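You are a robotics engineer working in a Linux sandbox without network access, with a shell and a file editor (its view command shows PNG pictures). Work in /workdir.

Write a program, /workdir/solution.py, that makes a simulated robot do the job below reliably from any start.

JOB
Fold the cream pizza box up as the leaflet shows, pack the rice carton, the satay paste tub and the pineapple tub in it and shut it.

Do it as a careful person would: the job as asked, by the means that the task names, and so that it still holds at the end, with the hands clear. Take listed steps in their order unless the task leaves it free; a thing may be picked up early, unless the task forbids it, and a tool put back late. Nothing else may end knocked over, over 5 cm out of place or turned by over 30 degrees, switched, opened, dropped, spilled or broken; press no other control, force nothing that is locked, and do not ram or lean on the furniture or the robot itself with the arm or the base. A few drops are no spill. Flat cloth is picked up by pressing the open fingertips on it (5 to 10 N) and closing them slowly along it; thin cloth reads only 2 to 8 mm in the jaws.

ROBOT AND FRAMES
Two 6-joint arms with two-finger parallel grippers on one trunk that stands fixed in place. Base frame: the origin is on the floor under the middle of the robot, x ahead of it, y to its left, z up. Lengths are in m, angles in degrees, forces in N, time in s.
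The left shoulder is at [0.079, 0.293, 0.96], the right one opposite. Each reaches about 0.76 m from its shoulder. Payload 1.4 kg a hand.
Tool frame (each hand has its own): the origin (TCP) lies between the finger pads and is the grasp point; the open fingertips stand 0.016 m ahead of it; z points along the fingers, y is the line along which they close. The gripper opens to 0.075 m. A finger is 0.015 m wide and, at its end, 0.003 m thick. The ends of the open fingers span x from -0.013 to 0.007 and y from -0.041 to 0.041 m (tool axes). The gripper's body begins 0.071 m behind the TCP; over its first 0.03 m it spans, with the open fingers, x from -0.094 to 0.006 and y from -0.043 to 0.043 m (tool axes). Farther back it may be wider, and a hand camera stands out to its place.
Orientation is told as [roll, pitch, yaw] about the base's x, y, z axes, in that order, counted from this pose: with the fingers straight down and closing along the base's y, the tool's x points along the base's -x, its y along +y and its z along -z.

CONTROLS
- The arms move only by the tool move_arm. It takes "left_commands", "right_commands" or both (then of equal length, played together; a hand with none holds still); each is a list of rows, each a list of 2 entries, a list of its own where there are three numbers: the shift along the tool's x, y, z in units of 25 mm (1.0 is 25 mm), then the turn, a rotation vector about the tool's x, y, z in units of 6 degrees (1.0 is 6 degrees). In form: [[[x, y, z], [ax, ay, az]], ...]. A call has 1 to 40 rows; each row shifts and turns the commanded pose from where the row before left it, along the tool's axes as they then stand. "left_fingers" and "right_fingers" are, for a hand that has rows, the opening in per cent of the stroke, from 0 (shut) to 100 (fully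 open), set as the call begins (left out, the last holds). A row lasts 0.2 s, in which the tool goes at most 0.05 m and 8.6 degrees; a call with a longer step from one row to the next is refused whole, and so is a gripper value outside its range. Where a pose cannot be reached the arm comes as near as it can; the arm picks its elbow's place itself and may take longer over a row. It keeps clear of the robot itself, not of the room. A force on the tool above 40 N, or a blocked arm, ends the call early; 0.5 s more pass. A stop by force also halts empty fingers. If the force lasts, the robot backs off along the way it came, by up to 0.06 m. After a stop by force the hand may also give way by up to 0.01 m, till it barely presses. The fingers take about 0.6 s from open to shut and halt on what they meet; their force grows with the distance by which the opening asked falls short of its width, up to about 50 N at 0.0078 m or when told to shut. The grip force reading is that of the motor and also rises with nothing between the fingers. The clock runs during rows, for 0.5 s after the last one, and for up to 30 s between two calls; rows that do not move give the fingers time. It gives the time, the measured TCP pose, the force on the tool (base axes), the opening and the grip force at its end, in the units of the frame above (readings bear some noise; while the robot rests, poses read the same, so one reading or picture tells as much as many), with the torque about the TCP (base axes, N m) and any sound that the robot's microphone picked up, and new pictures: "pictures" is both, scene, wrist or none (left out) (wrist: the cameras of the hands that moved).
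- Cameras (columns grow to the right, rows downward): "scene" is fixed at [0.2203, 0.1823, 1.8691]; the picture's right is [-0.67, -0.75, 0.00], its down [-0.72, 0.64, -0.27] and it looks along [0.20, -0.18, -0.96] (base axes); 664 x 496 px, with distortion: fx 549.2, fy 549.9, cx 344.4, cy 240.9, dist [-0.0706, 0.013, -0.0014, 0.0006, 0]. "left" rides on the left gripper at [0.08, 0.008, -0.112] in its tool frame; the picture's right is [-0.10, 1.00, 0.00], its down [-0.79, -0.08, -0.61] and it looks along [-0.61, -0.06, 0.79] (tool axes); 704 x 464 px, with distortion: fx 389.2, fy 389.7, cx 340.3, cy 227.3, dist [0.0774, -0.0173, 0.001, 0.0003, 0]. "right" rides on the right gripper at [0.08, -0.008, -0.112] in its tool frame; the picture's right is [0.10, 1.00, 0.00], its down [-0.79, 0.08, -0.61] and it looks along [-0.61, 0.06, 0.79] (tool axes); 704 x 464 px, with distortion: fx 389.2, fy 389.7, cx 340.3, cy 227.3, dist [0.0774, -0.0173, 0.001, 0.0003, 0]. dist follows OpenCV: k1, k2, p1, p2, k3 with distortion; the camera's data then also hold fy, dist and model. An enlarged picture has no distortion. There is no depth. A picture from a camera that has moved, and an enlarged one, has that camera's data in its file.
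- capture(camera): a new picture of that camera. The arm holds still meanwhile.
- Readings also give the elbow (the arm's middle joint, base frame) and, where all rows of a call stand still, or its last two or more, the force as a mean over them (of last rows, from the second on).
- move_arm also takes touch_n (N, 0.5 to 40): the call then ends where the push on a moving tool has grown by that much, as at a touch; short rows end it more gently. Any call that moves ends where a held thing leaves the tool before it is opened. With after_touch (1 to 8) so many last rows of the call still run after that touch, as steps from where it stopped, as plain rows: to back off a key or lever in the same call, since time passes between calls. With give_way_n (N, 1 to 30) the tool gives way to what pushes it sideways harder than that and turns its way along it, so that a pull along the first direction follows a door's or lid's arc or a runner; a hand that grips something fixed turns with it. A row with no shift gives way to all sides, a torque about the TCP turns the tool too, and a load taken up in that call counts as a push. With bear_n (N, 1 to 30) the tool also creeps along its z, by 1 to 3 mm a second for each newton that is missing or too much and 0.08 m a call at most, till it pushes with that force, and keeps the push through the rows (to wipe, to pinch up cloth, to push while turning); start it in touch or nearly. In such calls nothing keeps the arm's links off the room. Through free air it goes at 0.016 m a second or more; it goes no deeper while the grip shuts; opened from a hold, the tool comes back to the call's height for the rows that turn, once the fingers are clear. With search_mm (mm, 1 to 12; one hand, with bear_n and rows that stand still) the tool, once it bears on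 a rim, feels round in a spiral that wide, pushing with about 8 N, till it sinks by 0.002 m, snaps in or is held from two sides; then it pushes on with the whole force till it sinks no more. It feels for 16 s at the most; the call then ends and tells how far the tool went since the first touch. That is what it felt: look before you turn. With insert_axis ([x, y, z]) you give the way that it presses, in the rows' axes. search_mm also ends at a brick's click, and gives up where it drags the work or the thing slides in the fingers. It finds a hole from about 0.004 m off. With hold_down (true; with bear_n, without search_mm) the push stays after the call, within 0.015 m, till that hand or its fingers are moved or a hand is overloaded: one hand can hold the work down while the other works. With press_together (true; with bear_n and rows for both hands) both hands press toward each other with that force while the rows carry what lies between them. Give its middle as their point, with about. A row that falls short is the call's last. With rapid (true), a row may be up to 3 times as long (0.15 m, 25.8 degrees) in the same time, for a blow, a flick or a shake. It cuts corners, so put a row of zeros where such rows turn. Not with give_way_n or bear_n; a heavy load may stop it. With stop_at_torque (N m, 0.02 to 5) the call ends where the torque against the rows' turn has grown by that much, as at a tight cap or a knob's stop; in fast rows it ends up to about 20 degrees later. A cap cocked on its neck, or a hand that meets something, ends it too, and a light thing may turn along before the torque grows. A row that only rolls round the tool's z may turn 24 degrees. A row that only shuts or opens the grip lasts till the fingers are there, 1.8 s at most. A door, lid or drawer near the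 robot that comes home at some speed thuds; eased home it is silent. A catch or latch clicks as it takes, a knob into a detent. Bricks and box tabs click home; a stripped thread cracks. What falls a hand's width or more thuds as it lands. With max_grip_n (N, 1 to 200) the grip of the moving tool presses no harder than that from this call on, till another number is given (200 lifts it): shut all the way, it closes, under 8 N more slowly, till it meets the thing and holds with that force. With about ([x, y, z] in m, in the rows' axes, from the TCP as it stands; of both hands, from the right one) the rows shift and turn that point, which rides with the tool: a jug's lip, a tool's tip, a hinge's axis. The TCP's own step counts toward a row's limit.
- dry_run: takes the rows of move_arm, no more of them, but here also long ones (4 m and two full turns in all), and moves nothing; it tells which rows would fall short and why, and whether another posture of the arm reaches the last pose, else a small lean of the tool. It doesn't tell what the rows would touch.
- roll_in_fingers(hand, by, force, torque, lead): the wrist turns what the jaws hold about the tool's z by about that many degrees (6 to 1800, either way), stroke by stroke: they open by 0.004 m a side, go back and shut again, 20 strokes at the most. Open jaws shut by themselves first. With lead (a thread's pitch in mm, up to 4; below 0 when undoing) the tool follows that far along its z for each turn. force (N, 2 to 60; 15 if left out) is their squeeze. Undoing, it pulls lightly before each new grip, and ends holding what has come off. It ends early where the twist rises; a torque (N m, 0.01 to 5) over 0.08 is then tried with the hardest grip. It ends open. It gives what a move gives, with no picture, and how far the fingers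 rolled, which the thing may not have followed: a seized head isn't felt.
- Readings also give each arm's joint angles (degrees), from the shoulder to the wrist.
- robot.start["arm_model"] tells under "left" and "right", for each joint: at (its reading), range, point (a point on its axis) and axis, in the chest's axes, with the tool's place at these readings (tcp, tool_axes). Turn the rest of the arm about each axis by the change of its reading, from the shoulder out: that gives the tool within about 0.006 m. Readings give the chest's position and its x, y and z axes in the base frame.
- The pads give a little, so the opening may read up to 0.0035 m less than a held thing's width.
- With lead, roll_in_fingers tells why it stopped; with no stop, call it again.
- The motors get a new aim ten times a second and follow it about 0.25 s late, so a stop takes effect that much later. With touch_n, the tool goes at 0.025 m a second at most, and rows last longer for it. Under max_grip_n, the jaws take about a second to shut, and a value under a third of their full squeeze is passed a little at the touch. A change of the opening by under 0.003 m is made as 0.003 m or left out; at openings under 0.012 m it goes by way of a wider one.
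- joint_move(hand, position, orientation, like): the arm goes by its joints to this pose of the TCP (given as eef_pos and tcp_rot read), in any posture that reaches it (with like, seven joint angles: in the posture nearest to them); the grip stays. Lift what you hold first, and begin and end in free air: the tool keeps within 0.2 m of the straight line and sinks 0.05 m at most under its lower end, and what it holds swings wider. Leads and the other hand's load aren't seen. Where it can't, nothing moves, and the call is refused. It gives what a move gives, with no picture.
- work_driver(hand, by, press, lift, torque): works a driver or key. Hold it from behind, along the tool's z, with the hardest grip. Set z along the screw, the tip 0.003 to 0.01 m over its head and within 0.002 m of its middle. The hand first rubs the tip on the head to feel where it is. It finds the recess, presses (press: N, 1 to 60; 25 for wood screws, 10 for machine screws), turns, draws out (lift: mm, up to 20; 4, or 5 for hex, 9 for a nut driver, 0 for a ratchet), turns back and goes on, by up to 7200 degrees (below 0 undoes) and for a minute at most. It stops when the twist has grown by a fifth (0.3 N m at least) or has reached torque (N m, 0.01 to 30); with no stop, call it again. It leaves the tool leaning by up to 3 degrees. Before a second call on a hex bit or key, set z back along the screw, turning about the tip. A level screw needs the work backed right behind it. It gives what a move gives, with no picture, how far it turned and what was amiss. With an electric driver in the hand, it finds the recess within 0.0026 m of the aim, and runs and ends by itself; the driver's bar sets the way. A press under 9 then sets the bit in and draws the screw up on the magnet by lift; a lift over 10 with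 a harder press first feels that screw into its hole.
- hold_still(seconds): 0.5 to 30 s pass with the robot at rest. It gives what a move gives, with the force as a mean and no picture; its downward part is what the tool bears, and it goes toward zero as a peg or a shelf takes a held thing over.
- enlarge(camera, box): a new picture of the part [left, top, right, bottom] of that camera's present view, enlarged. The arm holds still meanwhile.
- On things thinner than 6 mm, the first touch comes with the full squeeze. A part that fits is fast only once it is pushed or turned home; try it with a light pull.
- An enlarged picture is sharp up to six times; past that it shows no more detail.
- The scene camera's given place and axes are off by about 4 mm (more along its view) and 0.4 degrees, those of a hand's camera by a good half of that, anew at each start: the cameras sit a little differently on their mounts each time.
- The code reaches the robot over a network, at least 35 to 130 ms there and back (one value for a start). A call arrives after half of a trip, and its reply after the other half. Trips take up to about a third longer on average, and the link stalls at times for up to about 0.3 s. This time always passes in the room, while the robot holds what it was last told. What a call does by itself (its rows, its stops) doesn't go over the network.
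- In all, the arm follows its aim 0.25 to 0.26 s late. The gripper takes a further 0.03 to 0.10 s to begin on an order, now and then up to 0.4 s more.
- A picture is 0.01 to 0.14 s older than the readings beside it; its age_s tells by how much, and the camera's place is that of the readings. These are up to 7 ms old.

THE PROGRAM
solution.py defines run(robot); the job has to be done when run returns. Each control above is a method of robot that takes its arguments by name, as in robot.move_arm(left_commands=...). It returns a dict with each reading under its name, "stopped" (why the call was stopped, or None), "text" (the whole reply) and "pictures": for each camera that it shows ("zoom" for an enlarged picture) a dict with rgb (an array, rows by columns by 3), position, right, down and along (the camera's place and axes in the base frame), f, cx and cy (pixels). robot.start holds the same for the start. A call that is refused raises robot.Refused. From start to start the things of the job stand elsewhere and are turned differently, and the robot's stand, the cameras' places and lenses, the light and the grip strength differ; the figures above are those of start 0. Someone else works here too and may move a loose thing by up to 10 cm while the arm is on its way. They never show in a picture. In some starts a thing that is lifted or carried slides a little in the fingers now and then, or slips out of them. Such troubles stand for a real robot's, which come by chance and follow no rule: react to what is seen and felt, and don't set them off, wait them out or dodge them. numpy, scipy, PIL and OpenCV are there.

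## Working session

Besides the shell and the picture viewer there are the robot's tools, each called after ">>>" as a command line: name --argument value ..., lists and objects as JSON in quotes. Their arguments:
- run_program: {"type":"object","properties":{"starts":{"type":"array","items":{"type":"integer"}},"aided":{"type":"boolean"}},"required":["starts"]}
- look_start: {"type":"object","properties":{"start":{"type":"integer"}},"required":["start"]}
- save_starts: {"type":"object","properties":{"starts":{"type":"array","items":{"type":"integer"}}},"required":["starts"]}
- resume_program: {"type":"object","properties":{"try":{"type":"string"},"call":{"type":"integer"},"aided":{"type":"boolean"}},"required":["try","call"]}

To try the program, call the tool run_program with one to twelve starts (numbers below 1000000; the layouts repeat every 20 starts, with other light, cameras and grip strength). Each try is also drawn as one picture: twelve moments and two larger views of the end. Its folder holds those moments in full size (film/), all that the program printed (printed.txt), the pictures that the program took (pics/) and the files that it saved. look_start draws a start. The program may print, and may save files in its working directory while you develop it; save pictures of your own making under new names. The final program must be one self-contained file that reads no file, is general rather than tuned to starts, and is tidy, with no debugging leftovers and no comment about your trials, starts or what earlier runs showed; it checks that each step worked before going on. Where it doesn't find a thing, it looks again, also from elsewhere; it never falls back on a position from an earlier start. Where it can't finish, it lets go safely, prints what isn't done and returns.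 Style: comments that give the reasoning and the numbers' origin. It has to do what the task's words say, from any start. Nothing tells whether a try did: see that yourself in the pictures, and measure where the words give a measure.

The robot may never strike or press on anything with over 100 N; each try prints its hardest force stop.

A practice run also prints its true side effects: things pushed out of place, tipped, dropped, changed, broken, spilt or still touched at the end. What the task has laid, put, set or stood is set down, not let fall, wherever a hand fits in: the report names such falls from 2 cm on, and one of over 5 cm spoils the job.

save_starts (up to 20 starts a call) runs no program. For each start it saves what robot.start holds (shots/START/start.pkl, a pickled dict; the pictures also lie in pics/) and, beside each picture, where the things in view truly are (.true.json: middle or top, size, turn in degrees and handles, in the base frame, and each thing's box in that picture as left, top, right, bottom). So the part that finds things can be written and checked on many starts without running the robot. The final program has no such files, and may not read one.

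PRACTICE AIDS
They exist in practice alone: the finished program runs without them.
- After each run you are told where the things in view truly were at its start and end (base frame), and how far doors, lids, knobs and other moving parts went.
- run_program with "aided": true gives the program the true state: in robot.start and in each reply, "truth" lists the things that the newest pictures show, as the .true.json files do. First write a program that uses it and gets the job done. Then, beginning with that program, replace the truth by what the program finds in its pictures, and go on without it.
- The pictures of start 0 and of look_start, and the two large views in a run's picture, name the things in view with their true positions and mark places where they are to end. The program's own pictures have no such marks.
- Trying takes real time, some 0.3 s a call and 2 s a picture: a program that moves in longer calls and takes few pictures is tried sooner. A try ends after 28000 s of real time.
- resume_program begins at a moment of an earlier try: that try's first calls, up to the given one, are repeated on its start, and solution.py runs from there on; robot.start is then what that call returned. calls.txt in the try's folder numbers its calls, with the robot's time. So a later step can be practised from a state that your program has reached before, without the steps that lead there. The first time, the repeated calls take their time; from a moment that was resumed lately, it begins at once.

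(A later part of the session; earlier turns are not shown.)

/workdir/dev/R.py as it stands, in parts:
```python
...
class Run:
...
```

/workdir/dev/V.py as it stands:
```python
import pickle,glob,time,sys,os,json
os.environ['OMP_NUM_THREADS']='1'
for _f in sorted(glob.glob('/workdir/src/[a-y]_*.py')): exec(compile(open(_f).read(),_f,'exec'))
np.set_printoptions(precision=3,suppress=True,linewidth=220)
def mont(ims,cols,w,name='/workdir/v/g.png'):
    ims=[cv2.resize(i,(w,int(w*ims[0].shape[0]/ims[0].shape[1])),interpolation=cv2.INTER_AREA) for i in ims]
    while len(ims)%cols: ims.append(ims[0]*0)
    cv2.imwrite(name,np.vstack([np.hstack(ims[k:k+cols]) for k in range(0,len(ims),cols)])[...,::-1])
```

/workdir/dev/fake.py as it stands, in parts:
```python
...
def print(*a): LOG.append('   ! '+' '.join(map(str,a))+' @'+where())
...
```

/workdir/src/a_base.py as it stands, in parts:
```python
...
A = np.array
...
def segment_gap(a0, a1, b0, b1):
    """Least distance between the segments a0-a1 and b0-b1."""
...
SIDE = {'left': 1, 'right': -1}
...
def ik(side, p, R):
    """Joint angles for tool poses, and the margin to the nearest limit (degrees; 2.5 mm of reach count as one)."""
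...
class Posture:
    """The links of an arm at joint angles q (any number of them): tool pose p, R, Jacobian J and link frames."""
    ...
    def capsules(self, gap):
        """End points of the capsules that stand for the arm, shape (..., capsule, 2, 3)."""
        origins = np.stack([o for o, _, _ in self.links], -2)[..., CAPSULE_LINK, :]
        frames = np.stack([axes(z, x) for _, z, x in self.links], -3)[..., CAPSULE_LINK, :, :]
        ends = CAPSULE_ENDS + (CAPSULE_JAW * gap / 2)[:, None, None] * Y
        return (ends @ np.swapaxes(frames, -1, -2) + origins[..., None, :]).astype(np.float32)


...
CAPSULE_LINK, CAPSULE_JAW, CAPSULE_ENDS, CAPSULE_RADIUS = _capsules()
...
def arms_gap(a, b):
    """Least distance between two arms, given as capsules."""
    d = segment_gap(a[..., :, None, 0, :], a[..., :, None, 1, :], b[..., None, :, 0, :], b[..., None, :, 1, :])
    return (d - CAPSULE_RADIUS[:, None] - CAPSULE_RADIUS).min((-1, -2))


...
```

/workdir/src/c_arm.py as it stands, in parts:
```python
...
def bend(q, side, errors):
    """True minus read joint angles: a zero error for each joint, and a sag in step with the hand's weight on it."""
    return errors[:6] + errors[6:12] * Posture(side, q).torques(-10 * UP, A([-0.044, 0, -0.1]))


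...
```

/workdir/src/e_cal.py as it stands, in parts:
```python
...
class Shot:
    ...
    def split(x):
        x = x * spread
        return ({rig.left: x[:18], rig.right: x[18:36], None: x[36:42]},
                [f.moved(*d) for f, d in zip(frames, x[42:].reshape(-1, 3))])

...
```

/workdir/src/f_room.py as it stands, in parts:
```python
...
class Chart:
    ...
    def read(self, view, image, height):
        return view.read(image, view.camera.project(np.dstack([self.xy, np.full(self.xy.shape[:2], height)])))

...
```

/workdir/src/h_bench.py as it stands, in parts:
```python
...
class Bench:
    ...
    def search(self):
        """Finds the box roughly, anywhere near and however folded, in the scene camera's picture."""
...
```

```bash
cd /workdir; cat > /tmp/b7.py <<'E'
exec(open('/workdir/dev/R.py').read())
np.set_printoptions(precision=0,suppress=True,linewidth=200)
bad=[];ok=[]
for d in sorted(glob.glob('/workdir/runs/0[89]*/rec.pkl')):
    r=Run(d.split('/')[-2]); E=None; prev=None
    for m in r.recs:
        if m['kind']=='cal': E=m['errors']
        if m['kind']!='move' or E is None: continue
        if prev and len(m['poses'])==1 and 'back_off' not in m['tag'] and (not m['text'] or 'other arm' in m['text']):
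            n=list(m['poses'])[0]; o='left' if n=='right' else 'right'
            def rd(mm,n):
                q=mm['arms'][n]['q']; e=E[n=='right']; qr=q-bend(q,SIDE[n],e); return q-bend(qr,SIDE[n],e)
            W=m['poses'][n]; q=ik(SIDE[n],A([p for p,R in W]),A([R for p,R in W]))[0]; C=Posture(SIDE[n],q).capsules(m['arms'][n]['gap'])
            oc=Posture(SIDE[o],ik(SIDE[o],*m['first'][o])[0]).capsules(m['arms'][o]['gap']); oa=Posture(SIDE[o],rd(prev,o)).capsules(m['arms'][o]['gap'])
            gc,ga=arms_gap(C,oc)*1000,arms_gap(C,oa)*1000
            if m['text']:
                k=int(re.search(r'row (\d+)',[l for l in m['text'].splitlines() if 'other arm' in l][0]).group(1))-1
                if k: print('MET',r.name,m['call'],m['tag'][-24:],'row',k+1,'vs cmd',gc[max(k-3,0):k+2],'vs actual',ga[max(k-3,0):k+2])
            else: ok.append((gc.min(),ga.min(),r.name,m['call'],m['tag'][-30:]))
        prev=m
for i in (0,1):
    seen=set(); print('ok by',('cmd','actual')[i])
    for x in sorted(ok,key=lambda x:x[i]):
        if (x[2],x[4][:8]) not in seen and len(seen)<6: seen.add((x[2],x[4][:8])); print('  %.0f %.0f'%x[:2],*x[2:])
E
python3 /tmp/b7.py; sed -n '/^def arms_gap/,/^def hand_gap/p' src/a_base.py; grep -n -B2 -A14 '^CAPSULES\|^CAPSULE_' src/a_base.py | head -50
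```

```text
MET 089_start11 120 fold_tray/tip_blank/play row 15 vs cmd [23. 22. 21. 21. 22.] vs actual [25. 23. 19. 16. 14.]
MET 094_start14 91 fold_tray/tip_blank/play row 15 vs cmd [16. 14. 13. 12. 12.] vs actual [28. 25. 22. 20. 18.]
MET 094_start4 143 fold_tray/tip_blank/play row 20 vs cmd [19. 17. 15. 14. 14.] vs actual [29. 26. 24. 22. 21.]
MET 094_start7 150 fold_tray/tip_blank/play row 16 vs cmd [23. 20. 16. 13. 13.] vs actual [37. 33. 30. 28. 28.]
MET 094_start7 1009 y/make_room/rest/go/play row 6 vs cmd [57. 50. 47. 48. 44.] vs actual [63. 56. 53. 50. 43.]
ok by cmd
  4 1 089_start13 557 tray/curl_front/lead/push/play
  5 20 094_start4 120 _tray/tip_blank/ease_back/play
  6 14 094_start0 117 _tray/tip_blank/ease_back/play
  6 13 094_start0 723 tray/lock_front/lead/push/play
  7 0 094_start0 234 tray/raise_side/lead/push/play
  8 15 094_start14 121 _tray/tip_blank/ease_back/play
ok by actual
  16 -8 089_start11 229 tray/raise_side/lead/push/play
  11 -4 094_start14 144 fold_tray/tip_blank/play
  37 -3 089_start13 250 tray/raise_side/lead/push/play
  22 -3 089_start13 263 fold_tray/raise_side/play
  7 -2 094_start0 235 tray/raise_side/lead/push/play
  21 -1 089_start11 233 fold_tray/raise_side/play
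def arms_gap(a, b):
    """Least distance between two arms, given as capsules."""
    d = segment_gap(a[..., :, None, 0, :], a[..., :, None, 1, :], b[..., None, :, 0, :], b[..., None, :, 1, :])
    return (d - CAPSULE_RADIUS[:, None] - CAPSULE_RADIUS).min((-1, -2))


def body_gap(capsules):
    """Distance of wrist and hand from the trunk's plate and the arms' feet, of the arm from the mast between them,
    and of the camera from its own upper arm. At nil, move_arm would stop them."""
    x, y, z = np.moveaxis(capsules[..., OUTER, :, :], -1, 0)
    plate = np.hypot(np.maximum(x - 0.163, 0), np.maximum(z - 0.865, 0))
    foot = np.hypot(np.maximum(np.hypot(x - 0.06, abs(y) - 0.3) - 0.066, 0), np.maximum(z - 0.995, 0))
    trunk = (np.minimum(plate, foot).min(-1) - CAPSULE_RADIUS[OUTER]).min(-1)
    mast = (np.hypot(capsules[..., 0] + 0.04, capsules[..., 1]).min(-1) - CAPSULE_RADIUS).min(-1) - 0.04
    own = segment_gap(*(capsules[..., k, end, :] for k in (0, CAMERA) for end in (0, 1)))
    return np.min([trunk, mast, own - CAPSULE_RADIUS[[0, CAMERA]].sum()], 0)


def block(x, y, z):
    return np.stack(grid(x, y, z), -1)


# The hand as convex pieces (tool frame, mm). A finger is a wedge that widens away from the camera's side.
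FINGER = A([(6, 0, 16), (-6, 0, 16), (6, 3, 16), (-6, 3, 16), (7, 0, -52), (7, 25, -52), (-94, 0, -35),
            (-94, 0, -52), (-94, 20, -35), (-94, 25, -52)], float)
PALM = [block((-94, 6), (-43, 43), (-55, -101)), block((-76, -12), (-32, 32), (-101, -200)),
        block((68, 102), (-22, 22), (-100, -138)), block((-20, 70), (-9, 9), (-114, -142))]
FINGER_FACES, *PALM_FACES = (np.unique(ConvexHull(v / 1000).equations.round(6), axis=0).astype(np.float32)
                             for v in [FINGER] + PALM)
HAND_CORNERS = np.vstack([block((-94,), (-24, 24), (-36,)), block((7,), (-26, 26), (-48,)),
                          block((-94, 6), (-43, 43), (-60,)), block((100,), (-21, 21), (-105, -135))]) / 1000


def hand_gap(p, R, gap, points, tip=None, spare=0.0):
242-
243-
244:CAPSULE_LINK, CAPSULE_JAW, CAPSULE_ENDS, CAPSULE_RADIUS = _capsules()
245-OUTER = CAPSULE_LINK % 4 > 0                # wrist and hand: the parts that come near the table and the trunk
246-CAMERA = 8                                  # the capsule round the hand's camera
247-
248-_COUNTS = (norm(np.diff(CAPSULE_ENDS, axis=1)[:, 0]) / np.maximum(CAPSULE_RADIUS, 0.03)).astype(int) + 2
249-BEAD_CAPSULE, BEAD_SHARE = np.repeat(np.arange(len(_COUNTS)), _COUNTS), np.hstack([np.linspace(0, 1, n) for n in _COUNTS])
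250-BEAD_RADIUS = CAPSULE_RADIUS[BEAD_CAPSULE]
251-
252-
253-def beads(capsules):
254-    """The capsules as rows of balls, for distances to things of any shape."""
255-    a, b = capsules[..., BEAD_CAPSULE, 0, :], capsules[..., BEAD_CAPSULE, 1, :]
256-    return a + (b - a) * col(BEAD_SHARE)
257-
258-
```

```bash
cd /workdir; sed -n '/^def _capsules/,/^CAPSULE_LINK/p' src/a_base.py; cat > /tmp/b8.py <<'E'
exec(open('/workdir/dev/R.py').read())
np.set_printoptions(precision=0,suppress=True,linewidth=200)
def pairs(a,b):
    d = segment_gap(a[..., :, None, 0, :], a[..., :, None, 1, :], b[..., None, :, 0, :], b[..., None, :, 1, :]); return (d - CAPSULE_RADIUS[:, None] - CAPSULE_RADIUS)*1000
ok=[];bad=[]
for d in sorted(glob.glob('/workdir/runs/0[5-9]*/rec.pkl')):
    try: r=Run(d.split('/')[-2])
    except Exception: continue
    for m in r.recs:
        if m['kind']!='move' or 'back_off' in m['tag'] or m['text'] and 'other arm' not in m['text']: continue
        N=max(len(w) for w in m['poses'].values()); C={}
        for n in SIDE:
            W=m['poses'].get(n,[m['first'][n]]*N); C[n]=Posture(SIDE[n],ik(SIDE[n],A([p for p,R in W]),A([R for p,R in W]))[0]).capsules(m['arms'][n]['gap'])
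        G=pairs(C['left'],C['right'])
        if m['text']:
            k=int(re.search(r'row (\d+)',[l for l in m['text'].splitlines() if 'other arm' in l][0]).group(1))-1
            if k: bad.append((G[k],r.name,m['call'],m['tag'][-24:],list(m['poses']),[l for l in m['text'].splitlines() if 'other arm' in l][0][55:]))
        elif G.min()<70: ok.append(G.min(0))
ok=A(ok); lo=np.minimum(ok.min(0),np.swapaxes(ok,1,2).min(0)); print(len(ok)); print(lo.clip(-99,99))
for G,*n in bad:
    o=np.argsort(G.ravel())[:6]; print(*n[:4],n[4][:150]); print('    ',' '.join(f'L{i//len(G)}-R{i%len(G)}:{G.ravel()[i]:.0f}(ok {lo.ravel()[i]:.0f})' for i in o))
E
python3 /tmp/b8.py
```

```text
def _capsules():
    """Link, jaw, two ends and radius (mm), measured in pictures of the arm and with dry_run."""
    rows = [(4, 0, (0, 0, -264), (0, 0, 0), 38), (0, 0, (-35, -35, -250), (-15, 7, -35), 35),
            (0, 0, (0, -9, 9), (-5, 11, 7), 39), (1, 0, (-5, 21, -54), (-15, -9, -24), 28),
            (1, 0, (-72, 0, -1), (8, 0, -2), 33), (2, 0, (0, 0, 0), (0, 0, 60), 30),
            (3, 0, (-44, -44, -96), (-44, 44, -96), 3), (3, 0, (-21, 0, -134), (79, 0, -118), 6),
            (3, 0, (86, 0, -110), (97, 0, -124), 12), (3, 0, (-91, -46, -83), (-91, 46, -83), 3),
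            (3, 0, (-4, -45, -77), (-4, 45, -77), 3)]
    for s in (-1, 1):
        rows += [(3, 0, (-91, 46 * s, -83), (-4, 45 * s, -77), 3), (3, s, (8, 2 * s, 18), (-3, 16 * s, -48), 2),
                 (3, s, (-3, 4 * s, 14), (-88, 11 * s, -48), 2), (3, s, (13, 29 * s, -43), (-96, 24 * s, -53), 2),
                 (3, s, (0, 3 * s, 14), (-96, 24 * s, -53), 2), (3, s, (5, 3 * s, 14), (10, 27 * s, -45), 2)]
    link, jaw, a, b, radius = (A(c) for c in zip(*rows))
    return link, jaw, np.stack([a, b], 1) / 1000, radius / 1000


CAPSULE_LINK, CAPSULE_JAW, CAPSULE_ENDS, CAPSULE_RADIUS = _capsules()
3774
[[ 99.  45.  20.  36.  16.  70.  88.  56.  35.  48.  84.  68.  99.  61.  59.  59.  90.  48.  85.  46.  38.  38.  70.]
 [ 45.  27.  24.  55.   9.   1.  13.  56.  78. -34.  53.   3.  59. -19. -15. -15.  51. -32.  52.  -1. -13. -13.  42.]
 [ 20.  24.  46.  46.   4.  39.  39.  63.  43.  -1.  47.  -1.  16. -11. -26. -26.  11.  25.  38.   9.  10.   9.  36.]
 [ 36.  55.  46.  64.  24.  55.  45.  51.  33.  17.  48.  40.  22.  18.   9.   9.  23.  17.  41.  33.  29.  29.  42.]
 [ 16.   9.   4.  24.   5.  38.  28.  18.  11.  20.  11.  20.  22.   7.   7.   7.  25.  11.  18.  18.  14.  14.  17.]
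 [ 70.   1.  39.  55.  38.  61.  49.  31.  19.  28.  48.  40.  34.  32.  36.  29.  36.  28.  33.  31.  34.  32.  34.]
 [ 88.  13.  39.  45.  28.  49.  39.  33.  36.  32.  45.  32.  21.  23.  25.  23.  24.  30.  18.  13.  19.  15.  18.]
 [ 56.  56.  63.  51.  18.  31.  33.  14.  -9.  39.  13.  46.  39.  29.  27.  27.  32.  13.   7.   4.   7.   5.   6.]
 [ 35.  78.  43.  33.  11.  19.  36.  -9.  -9.  24.   6.  24.  24.   7.   7.   7.  16.   6.  -2.  -1.   7.  -2.  -5.]
 [ 48. -34.  -1.  17.  20.  28.  32.  39.  24.  20.  35.  20.  26.  27.  14.  18.  22.  20.  16.  15.  10.   9.  12.]
 [ 84.  53.  47.  48.  11.  48.  45.  13.   6.  35.  25.  25.  23.  21.  31.  22.  24.  25.  20.  21.  15.  19.  21.]
 [ 68.   3.  -1.  40.  20.  40.  32.  46.  24.  20.  25.  35.  15.  18.  14.  15.  18.  20.  12.  11.  10.   6.  10.]
 [ 99.  59.  16.  22.  22.  34.  21.  39.  24.  26.  23.  15.  41.  33.  33.  35.  36.  40.  35.  21.  31.  18.  34.]
 [ 61. -19. -11.  18.   7.  32.  23.  29.   7.  27.  21.  18.  33.  36.  29.  32.  33.  36.  30.  23.  37.  19.  35.]
 [ 59. -15. -26.   9.   7.  36.  25.  27.   7.  14.  31.  14.  33.  29.  23.  23.  33.  30.  24.  27.  18.  19.  17.]
 [ 59. -15. -26.   9.   7.  29.  23.  27.   7.  18.  22.  15.  35.  32.  23.  23.  33.  30.  28.  24.  27.  20.  31.]
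 [ 90.  51.  11.  23.  25.  36.  24.  32.  16.  22.  24.  18.  36.  33.  33.  33.  37.  33.  27.  24.  19.  20.  19.]
 [ 48. -32.  25.  17.  11.  28.  30.  13.   6.  20.  25.  20.  40.  36.  30.  30.  33.  59.  44.  45.  39.  39.  45.]
 [ 85.  52.  38.  41.  18.  33.  18.   7.  -2.  16.  20.  12.  35.  30.  24.  28.  27.  44.  41.  24.  31.  21.  39.]
 [ 46.  -1.   9.  33.  18.  31.  13.   4.  -1.  15.  21.  11.  21.  23.  27.  24.  24.  45.  24.  29.  36.  26.  28.]
 [ 38. -13.  10.  29.  14.  34.  19.   7.   7.  10.  15.  10.  31.  37.  18.  27.  19.  39.  31.  36.  33.  33.  35.]
 [ 38. -13.   9.  29.  14.  32.  15.   5.  -2.   9.  19.   6.  18.  19.  19.  20.  20.  39.  21.  26.  33.  24.  24.]
 [ 70.  42.  36.  42.  17.  34.  18.   6.  -5.  12.  21.  10.  34.  35.  17.  31.  19.  45.  39.  28.  35.  24.  44.]]
065_start0 142 tip_blank/held_down/play ['right'] an: row 10 (row 10: the arm would meet the other arm; short by 0.004 m and 0.0 degrees)
     L0-R4:17(ok 16) L0-R2:28(ok 20) L1-R2:31(ok 24) L0-R3:40(ok 36) L1-R1:48(ok 27) L1-R3:58(ok 55)
078_start0 602 ke_tray/bring/slide/play ['left'] n: row 3 (row 3: the arm would meet the other arm; short by 0.006 m and 0.0 degrees)
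     L2-R21:-7(ok 9) L2-R19:-5(ok 9) L2-R22:12(ok 36) L2-R18:12(ok 38) L3-R19:14(ok 33) L3-R21:16(ok 29)
078_start0 625 ke_tray/bring/slide/play ['left'] n: row 5 (row 5: the arm would meet the other arm; short by 0.007 m and 0.0 degrees)
     L1-R20:-1(ok -13) L1-R21:-1(ok -13) L1-R19:12(ok -1) L2-R19:12(ok 9) L2-R21:17(ok 9) L2-R20:18(ok 10)
078_start0 647 ke_tray/bring/slide/play ['left'] n: row 6 (row 6: the arm would meet the other arm; short by 0.004 m and 0.0 degrees)
     L1-R9:-10(ok -34) L1-R17:-10(ok -32) L1-R21:-5(ok -13) L1-R20:-5(ok -13) L1-R19:1(ok -1) L2-R15:9(ok -26)
088_start0 905 ut/shut/approach/go/play ['left'] n: row 2 (row 2: the arm would meet the other arm; short by 0.009 m and 2.0 degrees)
     L4-R0:35(ok 16) L4-R1:56(ok 9) L20-R1:93(ok -13) L21-R1:93(ok -13) L3-R0:94(ok 36) L9-R1:97(ok -34)
089_start11 120 fold_tray/tip_blank/play ['right'] an: row 15 (row 15: the arm would meet the other arm; short by 0.006 m and 0.0 degrees)
     L1-R4:21(ok 9) L1-R15:47(ok -15) L1-R14:47(ok -15) L1-R11:51(ok 3) L1-R9:51(ok -34) L8-R12:59(ok 24)
093_start13 850 ch_card/approach/go/play ['left'] n: row 3 (row 3: the arm would meet the other arm; short by 0.027 m and 6.0 degrees)
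     L21-R1:38(ok -13) L20-R1:38(ok -13) L9-R1:49(ok -34) L17-R1:49(ok -32) L19-R1:50(ok -1) L21-R2:51(ok 9)
094_start14 91 fold_tray/tip_blank/play ['right'] an: row 15 (row 15: the arm would meet the other arm; short by 0.007 m and 0.0 degrees)
     L1-R4:12(ok 9) L1-R15:41(ok -15) L1-R14:41(ok -15) L1-R9:46(ok -34) L1-R11:46(ok 3) L0-R4:51(ok 16)
094_start4 143 fold_tray/tip_blank/play ['right'] an: row 20 (row 20: the arm would meet the other arm; short by 0.007 m and 0.0 degrees)
     L1-R4:14(ok 9) L1-R14:21(ok -15) L1-R15:21(ok -15) L1-R13:32(ok -19) L1-R9:34(ok -34) L1-R11:34(ok 3)
094_start7 150 fold_tray/tip_blank/play ['right'] an: row 16 (row 16: the arm would meet the other arm; short by 0.008 m and 1.0 degrees)
     L1-R15:13(ok -15) L1-R14:13(ok -15) L1-R13:18(ok -19) L1-R4:20(ok 9) L1-R9:27(ok -34) L1-R11:29(ok 3)
094_start7 1009 y/make_room/rest/go/play ['left'] n: row 6 (row 6: the arm would meet the other arm; short by 0.014 m and 5.0 degrees)
     L4-R1:48(ok 9) L4-R0:52(ok 16) L20-R1:77(ok -13) L21-R1:77(ok -13) L20-R2:84(ok 10) L21-R2:84(ok 9)
```

```bash
cd /workdir; cat > /tmp/b9.py <<'E'
exec(open('/workdir/dev/R.py').read())
np.set_printoptions(precision=0,suppress=True,linewidth=200)
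def pairs(a,b):
    d = segment_gap(a[..., :, None, 0, :], a[..., :, None, 1, :], b[..., None, :, 0, :], b[..., None, :, 1, :]); return (d - CAPSULE_RADIUS[:, None] - CAPSULE_RADIUS)*1000
for name,call,en in (('094_start7',1009,'094_start7'),('093_start13',850,'089_start13')):
    r=Run(name); E=[m for m in Run(en).recs if m['kind']=='cal'][-1]['errors']; m=[m for m in r.recs if m['kind']=='move' and m['call']==call][0]
    print([l for l in m['text'].splitlines() if 'other arm' in l][0][:600])
    Q={}
    for n in SIDE:
        q=m['arms'][n]['q']; e=E[n=='right']; qr=q-bend(q,SIDE[n],e); Q[n]=q-bend(qr,SIDE[n],e)
    print(Q, 'right cmd',ik(-1,*m['first']['right'])[0])
    G=pairs(*(Posture(SIDE[n],Q[n]).capsules(m['arms'][n]['gap']) for n in ('left','right'))); o=np.argsort(G.ravel())[:4]; print('  at stop',' '.join(f'L{i//len(G)}-R{i%len(G)}:{G.ravel()[i]:.0f}' for i in o))
    W=m['poses']['left'][:9]; q=ik(1,A([p for p,R in W]),A([R for p,R in W]))[0]; G=pairs(Posture(1,q).capsules(.075),Posture(-1,ik(-1,*m['first']['right'])[0]).capsules(.01))
    for a,g in zip(q,G): print('   ',a,round(g.min()),np.unravel_index(g.argmin(),g.shape)[0],np.unravel_index(g.argmin(),g.shape)[1])
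    ca,cb=(Posture(SIDE[n],Q[n]).capsules(m['arms'][n]['gap']) for n in ('left','right')); print((ca[:6]*1000).reshape(6,6)); print((cb[:2]*1000).reshape(2,6))
E
python3 /tmp/b9.py
```

```text
left hand out of reach, approached as far as the arm can: row 6 (row 6: the arm would meet the other arm; short by 0.014 m and 5.0 degrees)
{'left': array([ 58.,  25.,  97.,  67., 145., -61.]), 'right': array([29., 61., 62., 29., 69.,  6.])} right cmd [29. 63. 63. 30. 71.  6.]
  at stop L4-R0:54 L4-R1:60 L2-R0:79 L20-R1:91
    [ 71.  32. 102.  71. 145. -73.] 66 2 0
    [ 68.  30. 101.  70. 145. -70.] 64 2 0
    [ 65.  28. 100.  69. 145. -67.] 57 4 0
    [ 62.  27.  99.  68. 145. -64.] 50 4 0
    [ 59.  25.  98.  67. 145. -62.] 47 4 0
    [ 56.  24.  97.  66. 145. -59.] 48 4 1
    [ 53.  22.  95.  65. 145. -56.] 44 4 1
    [ 50.  20.  94.  64. 146. -53.] 49 4 1
    [ 47.  19.  93.  63. 146. -51.] 61 4 1
[[  70.  283.  960.  129.  188. 1199.]
 [ 106.  158. 1232.  246.   12. 1144.]
 [ 251.  -28. 1115.  268.  -17. 1121.]
 [ 273.   -6. 1098.  250.  -26. 1067.]
 [ 285.  -66. 1034.  244.    1. 1049.]
 [ 248.   -5. 1045.  287.   25. 1012.]]
[[  78. -290.  960.  280. -179. 1088.]
 [ 309. -203. 1120.  460.  -72. 1029.]]
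left hand out of reach, approached as far as the arm can: row 3 (row 3: the arm would meet the other arm; short by 0.027 m and 6.0 degrees)
{'left': array([ 66.,   7., 102.,  62., 132., -82.]), 'right': array([ 38.,  35., 109.,  13., 105.,  30.])} right cmd [ 39.  37. 111.  15. 104.  30.]
  at stop L4-R1:40 L21-R2:42 L20-R2:44 L21-R3:46
    [ 72.   8. 108.  60. 137. -82.] 31 21 2
    [ 66.   7. 103.  62. 132. -82.] 27 20 1
    [ 61.   6.  97.  65. 128. -82.] 21 20 1
    [ 56.   4.  91.  68. 123. -82.] 44 20 1
    [ 50.   3.  85.  71. 118. -81.] 87 21 1
    [ 45.   2.  79.  73. 113. -81.] 137 20 1
    [ 39.   0.  72.  77. 108. -81.] 183 15 1
    [ 32.  -1.  65.  80. 103. -81.] 220 14 1
    [ 26.  -3.  58.  83.  97. -80.] 260 14 1
[[  68.  282.  960.   82.  251. 1222.]
 [  52.  231. 1256.  177.   55. 1214.]
 [ 180.   10. 1195.  197.   19. 1200.]
 [ 207.   23. 1177.  185.   -2. 1149.]
 [ 218.  -53. 1134.  185.   19. 1123.]
 [ 189.   12. 1123.  228.   22. 1078.]]
[[  76. -288.  960.  193. -194. 1177.]
 [ 234. -206. 1203.  328.  -78. 1050.]]
```

```bash
cd /workdir; sed -n '/^class Posture/,/def torques/p' src/a_base.py; cat > /tmp/b10.py <<'E'
exec(open('/workdir/dev/R.py').read())
np.set_printoptions(precision=1,suppress=True,linewidth=200)
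D=[]
for d in sorted(glob.glob('/workdir/runs/0[5-9]*/rec.pkl')):
    try: r=Run(d.split('/')[-2])
    except Exception: continue
    stale=False
    for m in r.recs:
        if m['kind']!='move': continue
        if 'back_off' in m['tag'] or m['text'] and 'other arm' not in m['text']: continue
        N=max(len(w) for w in m['poses'].values()); Q={}
        for n in SIDE:
            W=m['poses'].get(n,[m['first'][n]]*N); Q[n]=ik(SIDE[n],A([p for p,R in W]),A([R for p,R in W]))[0]
        g=arms_gap(*(Posture(SIDE[n],Q[n]).capsules(m['arms'][n]['gap']) for n in SIDE)); bad=-1
        if m['text']:
            bad=int(re.search(r'row (\d+)',[l for l in m['text'].splitlines() if 'other arm' in l][0]).group(1))-1
            if not bad: continue
        for k in range(N if bad<0 else bad+1):
            if g[k]<.075 or k==bad: D.append((k==bad,Q['left'][k],Q['right'][k],m['arms']['left']['gap'],m['arms']['right']['gap'],f"{r.name}:{m['call']}"))
pickle.dump(D,open('/tmp/meet.pkl','wb')); print(len(D))
E
python3 /tmp/b10.py
```

```text
class Posture:
    """The links of an arm at joint angles q (any number of them): tool pose p, R, Jacobian J and link frames."""

    def __init__(self, side, q):
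        out = heading(-side * q[..., 0])
        across = np.cross(UP, out)
        upper, fore, wrist = (col(sind(a)) * out + col(cosd(a)) * UP for a in
                              (q[..., 1], q[..., 1] + q[..., 2] - ELBOW_KINK, q[..., 1:4].sum(-1)))
        j2 = shoulder(side) + 0.02 * out
        j3 = j2 + UPPER_ARM * upper
        j4 = j3 + FOREARM * fore
        j5 = j4 + WRIST * wrist
        ahead = np.cross(wrist, across)
        z = col(sind(q[..., 4])) * wrist - side * col(cosd(q[..., 4])) * across
        x = -col(cosd(q[..., 5])) * ahead + side * col(sind(q[..., 5])) * np.cross(z, ahead)
        self.p, self.R = j5 + HAND_OFFSET * x + HAND * z, axes(z, x)
        joints = ((-side * UP, shoulder(side)), (across, j2), (across, j3), (across, j4), (side * ahead, j5),
                  (-side * z, j5))
        self.J = np.stack([np.concatenate([np.cross(a, self.p - o), a + 0 * z], -1) for a, o in joints], -1)
        self.links = [(j4, fore, np.cross(across, fore)), (j5, wrist, -ahead), (j5, z, -ahead), (self.p, z, x),
                      (j3, upper, across)]

    def torques(self, force, tip):
12899
```

```bash
cd /workdir && wc -l src/*.py && ls runs | tail -20 && cat src/a_base.py
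```

```text
   305 src/a_base.py
   147 src/b_box.py
   205 src/c_arm.py
   238 src/d_cam.py
    83 src/e_cal.py
   187 src/f_room.py
   106 src/g_route.py
   310 src/h_bench.py
   158 src/i_ways.py
   277 src/j_tray.py
   132 src/k_place.py
   258 src/l_lid.py
   267 src/m_pack.py
   138 src/n_run.py
  2811 total
089_start11
089_start13
089_start18
089_start19
089_start2
089_start3
089_start6
089_start9
090_start13
091_start13
092_start13
093_start13
094_start0
094_start1
094_start10
094_start12
094_start14
094_start4
094_start5
094_start7
"""Folds the pizza box, packs the rice kit in it and shuts it.

The order is the leaflet's: sides, ears, front wall, inner wall, back wall and lid, wings and flap; then the three
things go in and the lid comes down. Folded card springs back, so each crease is bent well past its angle while
the other hand holds the box. Before each step the box is measured with the cameras, and the step is repeated
if the pictures afterwards show that it fell short.

Units: the base frame is in m; places on the box (its "flat" and "box" frames) are in mm; angles are in degrees.
"""
import re
from contextlib import contextmanager, suppress
from itertools import chain

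import cv2
import numpy as np
from scipy.optimize import least_squares
from scipy.sparse.csgraph import dijkstra
from scipy.spatial import ConvexHull, cKDTree
from scipy.spatial.transform import Rotation

A = np.array
X, Y, UP = np.eye(3)
TABLE = 0.74                # height of the table top, m


class Setback(Exception):
    """A step did not go as meant; it may be tried again after a new look."""


class LostHold(Setback):
    """What the fingers held has left them."""


class OutOfReach(Setback):
    """An arm has not got to where it was sent, though it has touched nothing."""


class NoWay(Setback):
    """The arms cannot do a step where the box now lies."""


class Moved(Setback):
    """The box is no longer where it was seen."""


class GiveUp(Exception):
    """The job cannot be finished."""


# ---------------------------------------------------------------------------------------------------- geometry

def sind(a):
    return np.sin(np.radians(a))


def cosd(a):
    return np.cos(np.radians(a))


def dot(a, b):
    return (a * b).sum(-1)


def col(a):
    return np.asarray(a)[..., None]


def norm(v):
    return np.linalg.norm(v, axis=-1)


def unit(v):
    return v / col(norm(v))


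def apply(R, v):
    return (R @ col(v))[..., 0]


def heading(a):
    """Level unit vector at this angle from x."""
    return np.stack([cosd(a), sind(a), 0 * sind(a)], -1)


def turn(axis, angle=1.0):
    """Rotation matrices about unit axes (or by rotation vectors, in degrees)."""
    v = np.asarray(axis, float) * col(angle)
    return Rotation.from_rotvec(v.reshape(-1, 3), degrees=True).as_matrix().reshape(v.shape + (3,))


def turned(R, Q):
    """Rotation vector from R to Q, in R's axes."""
    return Rotation.from_matrix(R.T @ Q).as_rotvec(degrees=True)


def axes(z, x):
    """Tool axes with the fingers along z and the camera's side toward x."""
    z = unit(z)
    x = unit(x - z * col(dot(x, z)))
    return np.stack([x, np.cross(z + 0 * x, x), z + 0 * x], -1)


def grid(*values):
    """All combinations of the values, one array for each."""
    return [g.ravel().astype(float) for g in np.meshgrid(*values, indexing='ij')]


def steps(a, b, most):
    """From a to b in equal steps no longer than most."""
    return np.linspace(a, b, int(abs(b - a) / most) + 2)


def thinned(points, cell):
    return points[np.unique((points / cell).round().astype(int), axis=0, return_index=True)[1]]


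def segment_gap(a0, a1, b0, b1):
    """Least distance between the segments a0-a1 and b0-b1."""
    u, v, r = a1 - a0, b1 - b0, a0 - b0
    uu, vv, uv, ur, vr = dot(u, u) + 1e-12, dot(v, v) + 1e-12, dot(u, v), dot(u, r), dot(v, r)
    s = np.clip((uv * vr - ur * vv) / (uu * vv - uv * uv + 1e-14), 0, 1)
    t = np.clip((uv * s + vr) / vv, 0, 1)
    s = np.clip((uv * t - ur) / uu, 0, 1)
    return norm(r + u * col(s) - v * col(t))


class Frame:
    """Where the box lies: origin under the middle of its base, x across, y toward the lid.

    With a tilt it stands on the foot of its front wall, the back raised; x and y still name the untilted place.
    Arrays stand for many places at once.
    """

    def __init__(self, x, y, yaw, tilt=0.0):
        self.place = A(np.broadcast_arrays(x, y, yaw, tilt), float)
        level = turn(UP, yaw)
        self.R = level @ turn(X, tilt)
        self.origin = col(x) * X + col(y) * Y + TABLE * UP + (level - self.R) @ A([0, -0.088, 0])
        self.ex, self.ey, self.ez = np.moveaxis(self.R, -1, 0)

    def at(self, *mm):
        """Base frame point(s) for box coordinates: at(x, y, z) or at(array)."""
        return self.origin + apply(self.R, A(mm if len(mm) > 1 else mm[0], float)) / 1000

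    def local(self, p):
        return (p - self.origin) @ self.R * 1000

    def moved(self, dx=0.0, dy=0.0, dyaw=0.0):
        return Frame(*(self.place + [dx, dy, dyaw, 0]))


# -------------------------------------------------------------------------------------------------- kinematics
# Closed-form model of the arms, with the lengths that robot.start["arm_model"] gives. It is needed to weigh
# thousands of hand postures at once, and to turn a wanted force into a command.

SIDE = {'left': 1, 'right': -1}
UPPER_ARM, FOREARM, WRIST, HAND, HAND_OFFSET, ELBOW_KINK = 0.264, 0.2522, 0.074, 0.1665, 0.0437, 13.76
Q_MIN, Q_MAX = A([-148, -88, 2, -88, 2, -118]), A([173, 118, 175, 88, 178, 118])    # 2 degrees inside the ranges
STIFFNESS = A([80, 80, 80, 10, 10, 10.])    # N m/rad by which each joint pulls toward its command
DOWN = np.diag([-1., 1, -1])                # the tool's axes at roll, pitch and yaw 0
TIP = A([0, 0, 0.016])                      # the shut fingertips in the tool frame


def shoulder(side):
    return A([0.06, 0.3 * side, 0.96])


def ik(side, p, R):
    """Joint angles for tool poses, and the margin to the nearest limit (degrees; 2.5 mm of reach count as one)."""
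    x, z = R[..., 0], R[..., 2]
    w = p - HAND_OFFSET * x - HAND * z - shoulder(side)
    swing = np.degrees(np.arctan2(w[..., 1], w[..., 0]))
    out = heading(swing)
    bend = np.degrees(np.arcsin(np.clip(dot(z, np.cross(UP, out)), -1, 1)))
    pitch = np.degrees(np.arctan2(dot(z, out), -z[..., 2]))
    ahead = col(cosd(pitch)) * out + col(sind(pitch)) * UP
    far, high = dot(w, out) - WRIST * sind(pitch) - 0.02, w[..., 2] + WRIST * cosd(pitch)
    spare = UPPER_ARM + FOREARM - np.hypot(far, high)
    span = UPPER_ARM + FOREARM - np.maximum(spare, 1e-6)
    opening = np.arccos(np.clip((UPPER_ARM ** 2 + span ** 2 - FOREARM ** 2) / (2 * UPPER_ARM * span), -1, 1))
    upper = 90 - np.degrees(np.arctan2(high, far) + opening)
    fore = np.degrees(np.arctan2(far - UPPER_ARM * sind(upper), high - UPPER_ARM * cosd(upper))) % 360 + ELBOW_KINK
    roll = np.degrees(np.arctan2(dot(np.cross(ahead, x), z), -dot(ahead, x)))
    q = np.stack([-side * swing, upper, fore - upper, 180 - pitch - fore, 90 + side * bend, side * roll], -1)
    return q, np.minimum(np.minimum(q - Q_MIN, Q_MAX - q).min(-1), spare * 400)


class Posture:
    """The links of an arm at joint angles q (any number of them): tool pose p, R, Jacobian J and link frames."""

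    def __init__(self, side, q):
        out = heading(-side * q[..., 0])
        across = np.cross(UP, out)
        upper, fore, wrist = (col(sind(a)) * out + col(cosd(a)) * UP for a in
                              (q[..., 1], q[..., 1] + q[..., 2] - ELBOW_KINK, q[..., 1:4].sum(-1)))
        j2 = shoulder(side) + 0.02 * out
        j3 = j2 + UPPER_ARM * upper
        j4 = j3 + FOREARM * fore
        j5 = j4 + WRIST * wrist
        ahead = np.cross(wrist, across)
        z = col(sind(q[..., 4])) * wrist - side * col(cosd(q[..., 4])) * across
        x = -col(cosd(q[..., 5])) * ahead + side * col(sind(q[..., 5])) * np.cross(z, ahead)
        self.p, self.R = j5 + HAND_OFFSET * x + HAND * z, axes(z, x)
        joints = ((-side * UP, shoulder(side)), (across, j2), (across, j3), (across, j4), (side * ahead, j5),
                  (-side * z, j5))
        self.J = np.stack([np.concatenate([np.cross(a, self.p - o), a + 0 * z], -1) for a, o in joints], -1)
        self.links = [(j4, fore, np.cross(across, fore)), (j5, wrist, -ahead), (j5, z, -ahead), (self.p, z, x),
                      (j3, upper, across)]

    def torques(self, force, tip):
        """Joint torques with which the tool point tip pushes with this force."""
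        force = force + 0 * self.p
        wrench = np.concatenate([force, np.cross(apply(self.R, tip), force)], -1)
        return apply(np.swapaxes(self.J, -1, -2), wrench)

    def pull(self, force, tip):
        """How far the joints' commands must lie beyond this posture for that push."""
        return np.degrees(self.torques(force, tip) / STIFFNESS)

    def capsules(self, gap):
        """End points of the capsules that stand for the arm, shape (..., capsule, 2, 3)."""
        origins = np.stack([o for o, _, _ in self.links], -2)[..., CAPSULE_LINK, :]
        frames = np.stack([axes(z, x) for _, z, x in self.links], -3)[..., CAPSULE_LINK, :, :]
        ends = CAPSULE_ENDS + (CAPSULE_JAW * gap / 2)[:, None, None] * Y
        return (ends @ np.swapaxes(frames, -1, -2) + origins[..., None, :]).astype(np.float32)


def _capsules():
    """Link, jaw, two ends and radius (mm), measured in pictures of the arm and with dry_run."""
    rows = [(4, 0, (0, 0, -264), (0, 0, 0), 38), (0, 0, (-35, -35, -250), (-15, 7, -35), 35),
            (0, 0, (0, -9, 9), (-5, 11, 7), 39), (1, 0, (-5, 21, -54), (-15, -9, -24), 28),
            (1, 0, (-72, 0, -1), (8, 0, -2), 33), (2, 0, (0, 0, 0), (0, 0, 60), 30),
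            (3, 0, (-44, -44, -96), (-44, 44, -96), 3), (3, 0, (-21, 0, -134), (79, 0, -118), 6),
            (3, 0, (86, 0, -110), (97, 0, -124), 12), (3, 0, (-91, -46, -83), (-91, 46, -83), 3),
            (3, 0, (-4, -45, -77), (-4, 45, -77), 3)]
    for s in (-1, 1):
        rows += [(3, 0, (-91, 46 * s, -83), (-4, 45 * s, -77), 3), (3, s, (8, 2 * s, 18), (-3, 16 * s, -48), 2),
                 (3, s, (-3, 4 * s, 14), (-88, 11 * s, -48), 2), (3, s, (13, 29 * s, -43), (-96, 24 * s, -53), 2),
                 (3, s, (0, 3 * s, 14), (-96, 24 * s, -53), 2), (3, s, (5, 3 * s, 14), (10, 27 * s, -45), 2)]
    link, jaw, a, b, radius = (A(c) for c in zip(*rows))
    return link, jaw, np.stack([a, b], 1) / 1000, radius / 1000


CAPSULE_LINK, CAPSULE_JAW, CAPSULE_ENDS, CAPSULE_RADIUS = _capsules()
OUTER = CAPSULE_LINK % 4 > 0                # wrist and hand: the parts that come near the table and the trunk
CAMERA = 8                                  # the capsule round the hand's camera

_COUNTS = (norm(np.diff(CAPSULE_ENDS, axis=1)[:, 0]) / np.maximum(CAPSULE_RADIUS, 0.03)).astype(int) + 2
BEAD_CAPSULE, BEAD_SHARE = np.repeat(np.arange(len(_COUNTS)), _COUNTS), np.hstack([np.linspace(0, 1, n) for n in _COUNTS])
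BEAD_RADIUS = CAPSULE_RADIUS[BEAD_CAPSULE]


def beads(capsules):
    """The capsules as rows of balls, for distances to things of any shape."""
    a, b = capsules[..., BEAD_CAPSULE, 0, :], capsules[..., BEAD_CAPSULE, 1, :]
    return a + (b - a) * col(BEAD_SHARE)


def arms_gap(a, b):
    """Least distance between two arms, given as capsules."""
    d = segment_gap(a[..., :, None, 0, :], a[..., :, None, 1, :], b[..., None, :, 0, :], b[..., None, :, 1, :])
    return (d - CAPSULE_RADIUS[:, None] - CAPSULE_RADIUS).min((-1, -2))


def body_gap(capsules):
    """Distance of wrist and hand from the trunk's plate and the arms' feet, of the arm from the mast between them,
    and of the camera from its own upper arm. At nil, move_arm would stop them."""
    x, y, z = np.moveaxis(capsules[..., OUTER, :, :], -1, 0)
    plate = np.hypot(np.maximum(x - 0.163, 0), np.maximum(z - 0.865, 0))
    foot = np.hypot(np.maximum(np.hypot(x - 0.06, abs(y) - 0.3) - 0.066, 0), np.maximum(z - 0.995, 0))
    trunk = (np.minimum(plate, foot).min(-1) - CAPSULE_RADIUS[OUTER]).min(-1)
    mast = (np.hypot(capsules[..., 0] + 0.04, capsules[..., 1]).min(-1) - CAPSULE_RADIUS).min(-1) - 0.04
    own = segment_gap(*(capsules[..., k, end, :] for k in (0, CAMERA) for end in (0, 1)))
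    return np.min([trunk, mast, own - CAPSULE_RADIUS[[0, CAMERA]].sum()], 0)


def block(x, y, z):
    return np.stack(grid(x, y, z), -1)


# The hand as convex pieces (tool frame, mm). A finger is a wedge that widens away from the camera's side.
FINGER = A([(6, 0, 16), (-6, 0, 16), (6, 3, 16), (-6, 3, 16), (7, 0, -52), (7, 25, -52), (-94, 0, -35),
            (-94, 0, -52), (-94, 20, -35), (-94, 25, -52)], float)
PALM = [block((-94, 6), (-43, 43), (-55, -101)), block((-76, -12), (-32, 32), (-101, -200)),
        block((68, 102), (-22, 22), (-100, -138)), block((-20, 70), (-9, 9), (-114, -142))]
FINGER_FACES, *PALM_FACES = (np.unique(ConvexHull(v / 1000).equations.round(6), axis=0).astype(np.float32)
                             for v in [FINGER] + PALM)
HAND_CORNERS = np.vstack([block((-94,), (-24, 24), (-36,)), block((7,), (-26, 26), (-48,)),
                          block((-94, 6), (-43, 43), (-60,)), block((100,), (-21, 21), (-105, -135))]) / 1000


def hand_gap(p, R, gap, points, tip=None, spare=0.0):
    """Least distance from the hand, at each pose, to the points; those within spare of tip may touch a finger."""
    v = ((points - p[..., None, :]) @ R).astype(np.float32)

    def outside(faces, v):
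        return (v @ faces[:, :3].T + faces[:, 3]).max(-1)

    mirrored = v.copy()
    mirrored[..., 1] = abs(v[..., 1]) - gap / 2
    finger = outside(FINGER_FACES, mirrored)
    if spare:
        finger = np.where(norm(v - tip[..., None, :]) < spare, 1, finger)
    return np.min([finger] + [outside(faces, v) for faces in PALM_FACES], 0).min(-1, initial=1)
```

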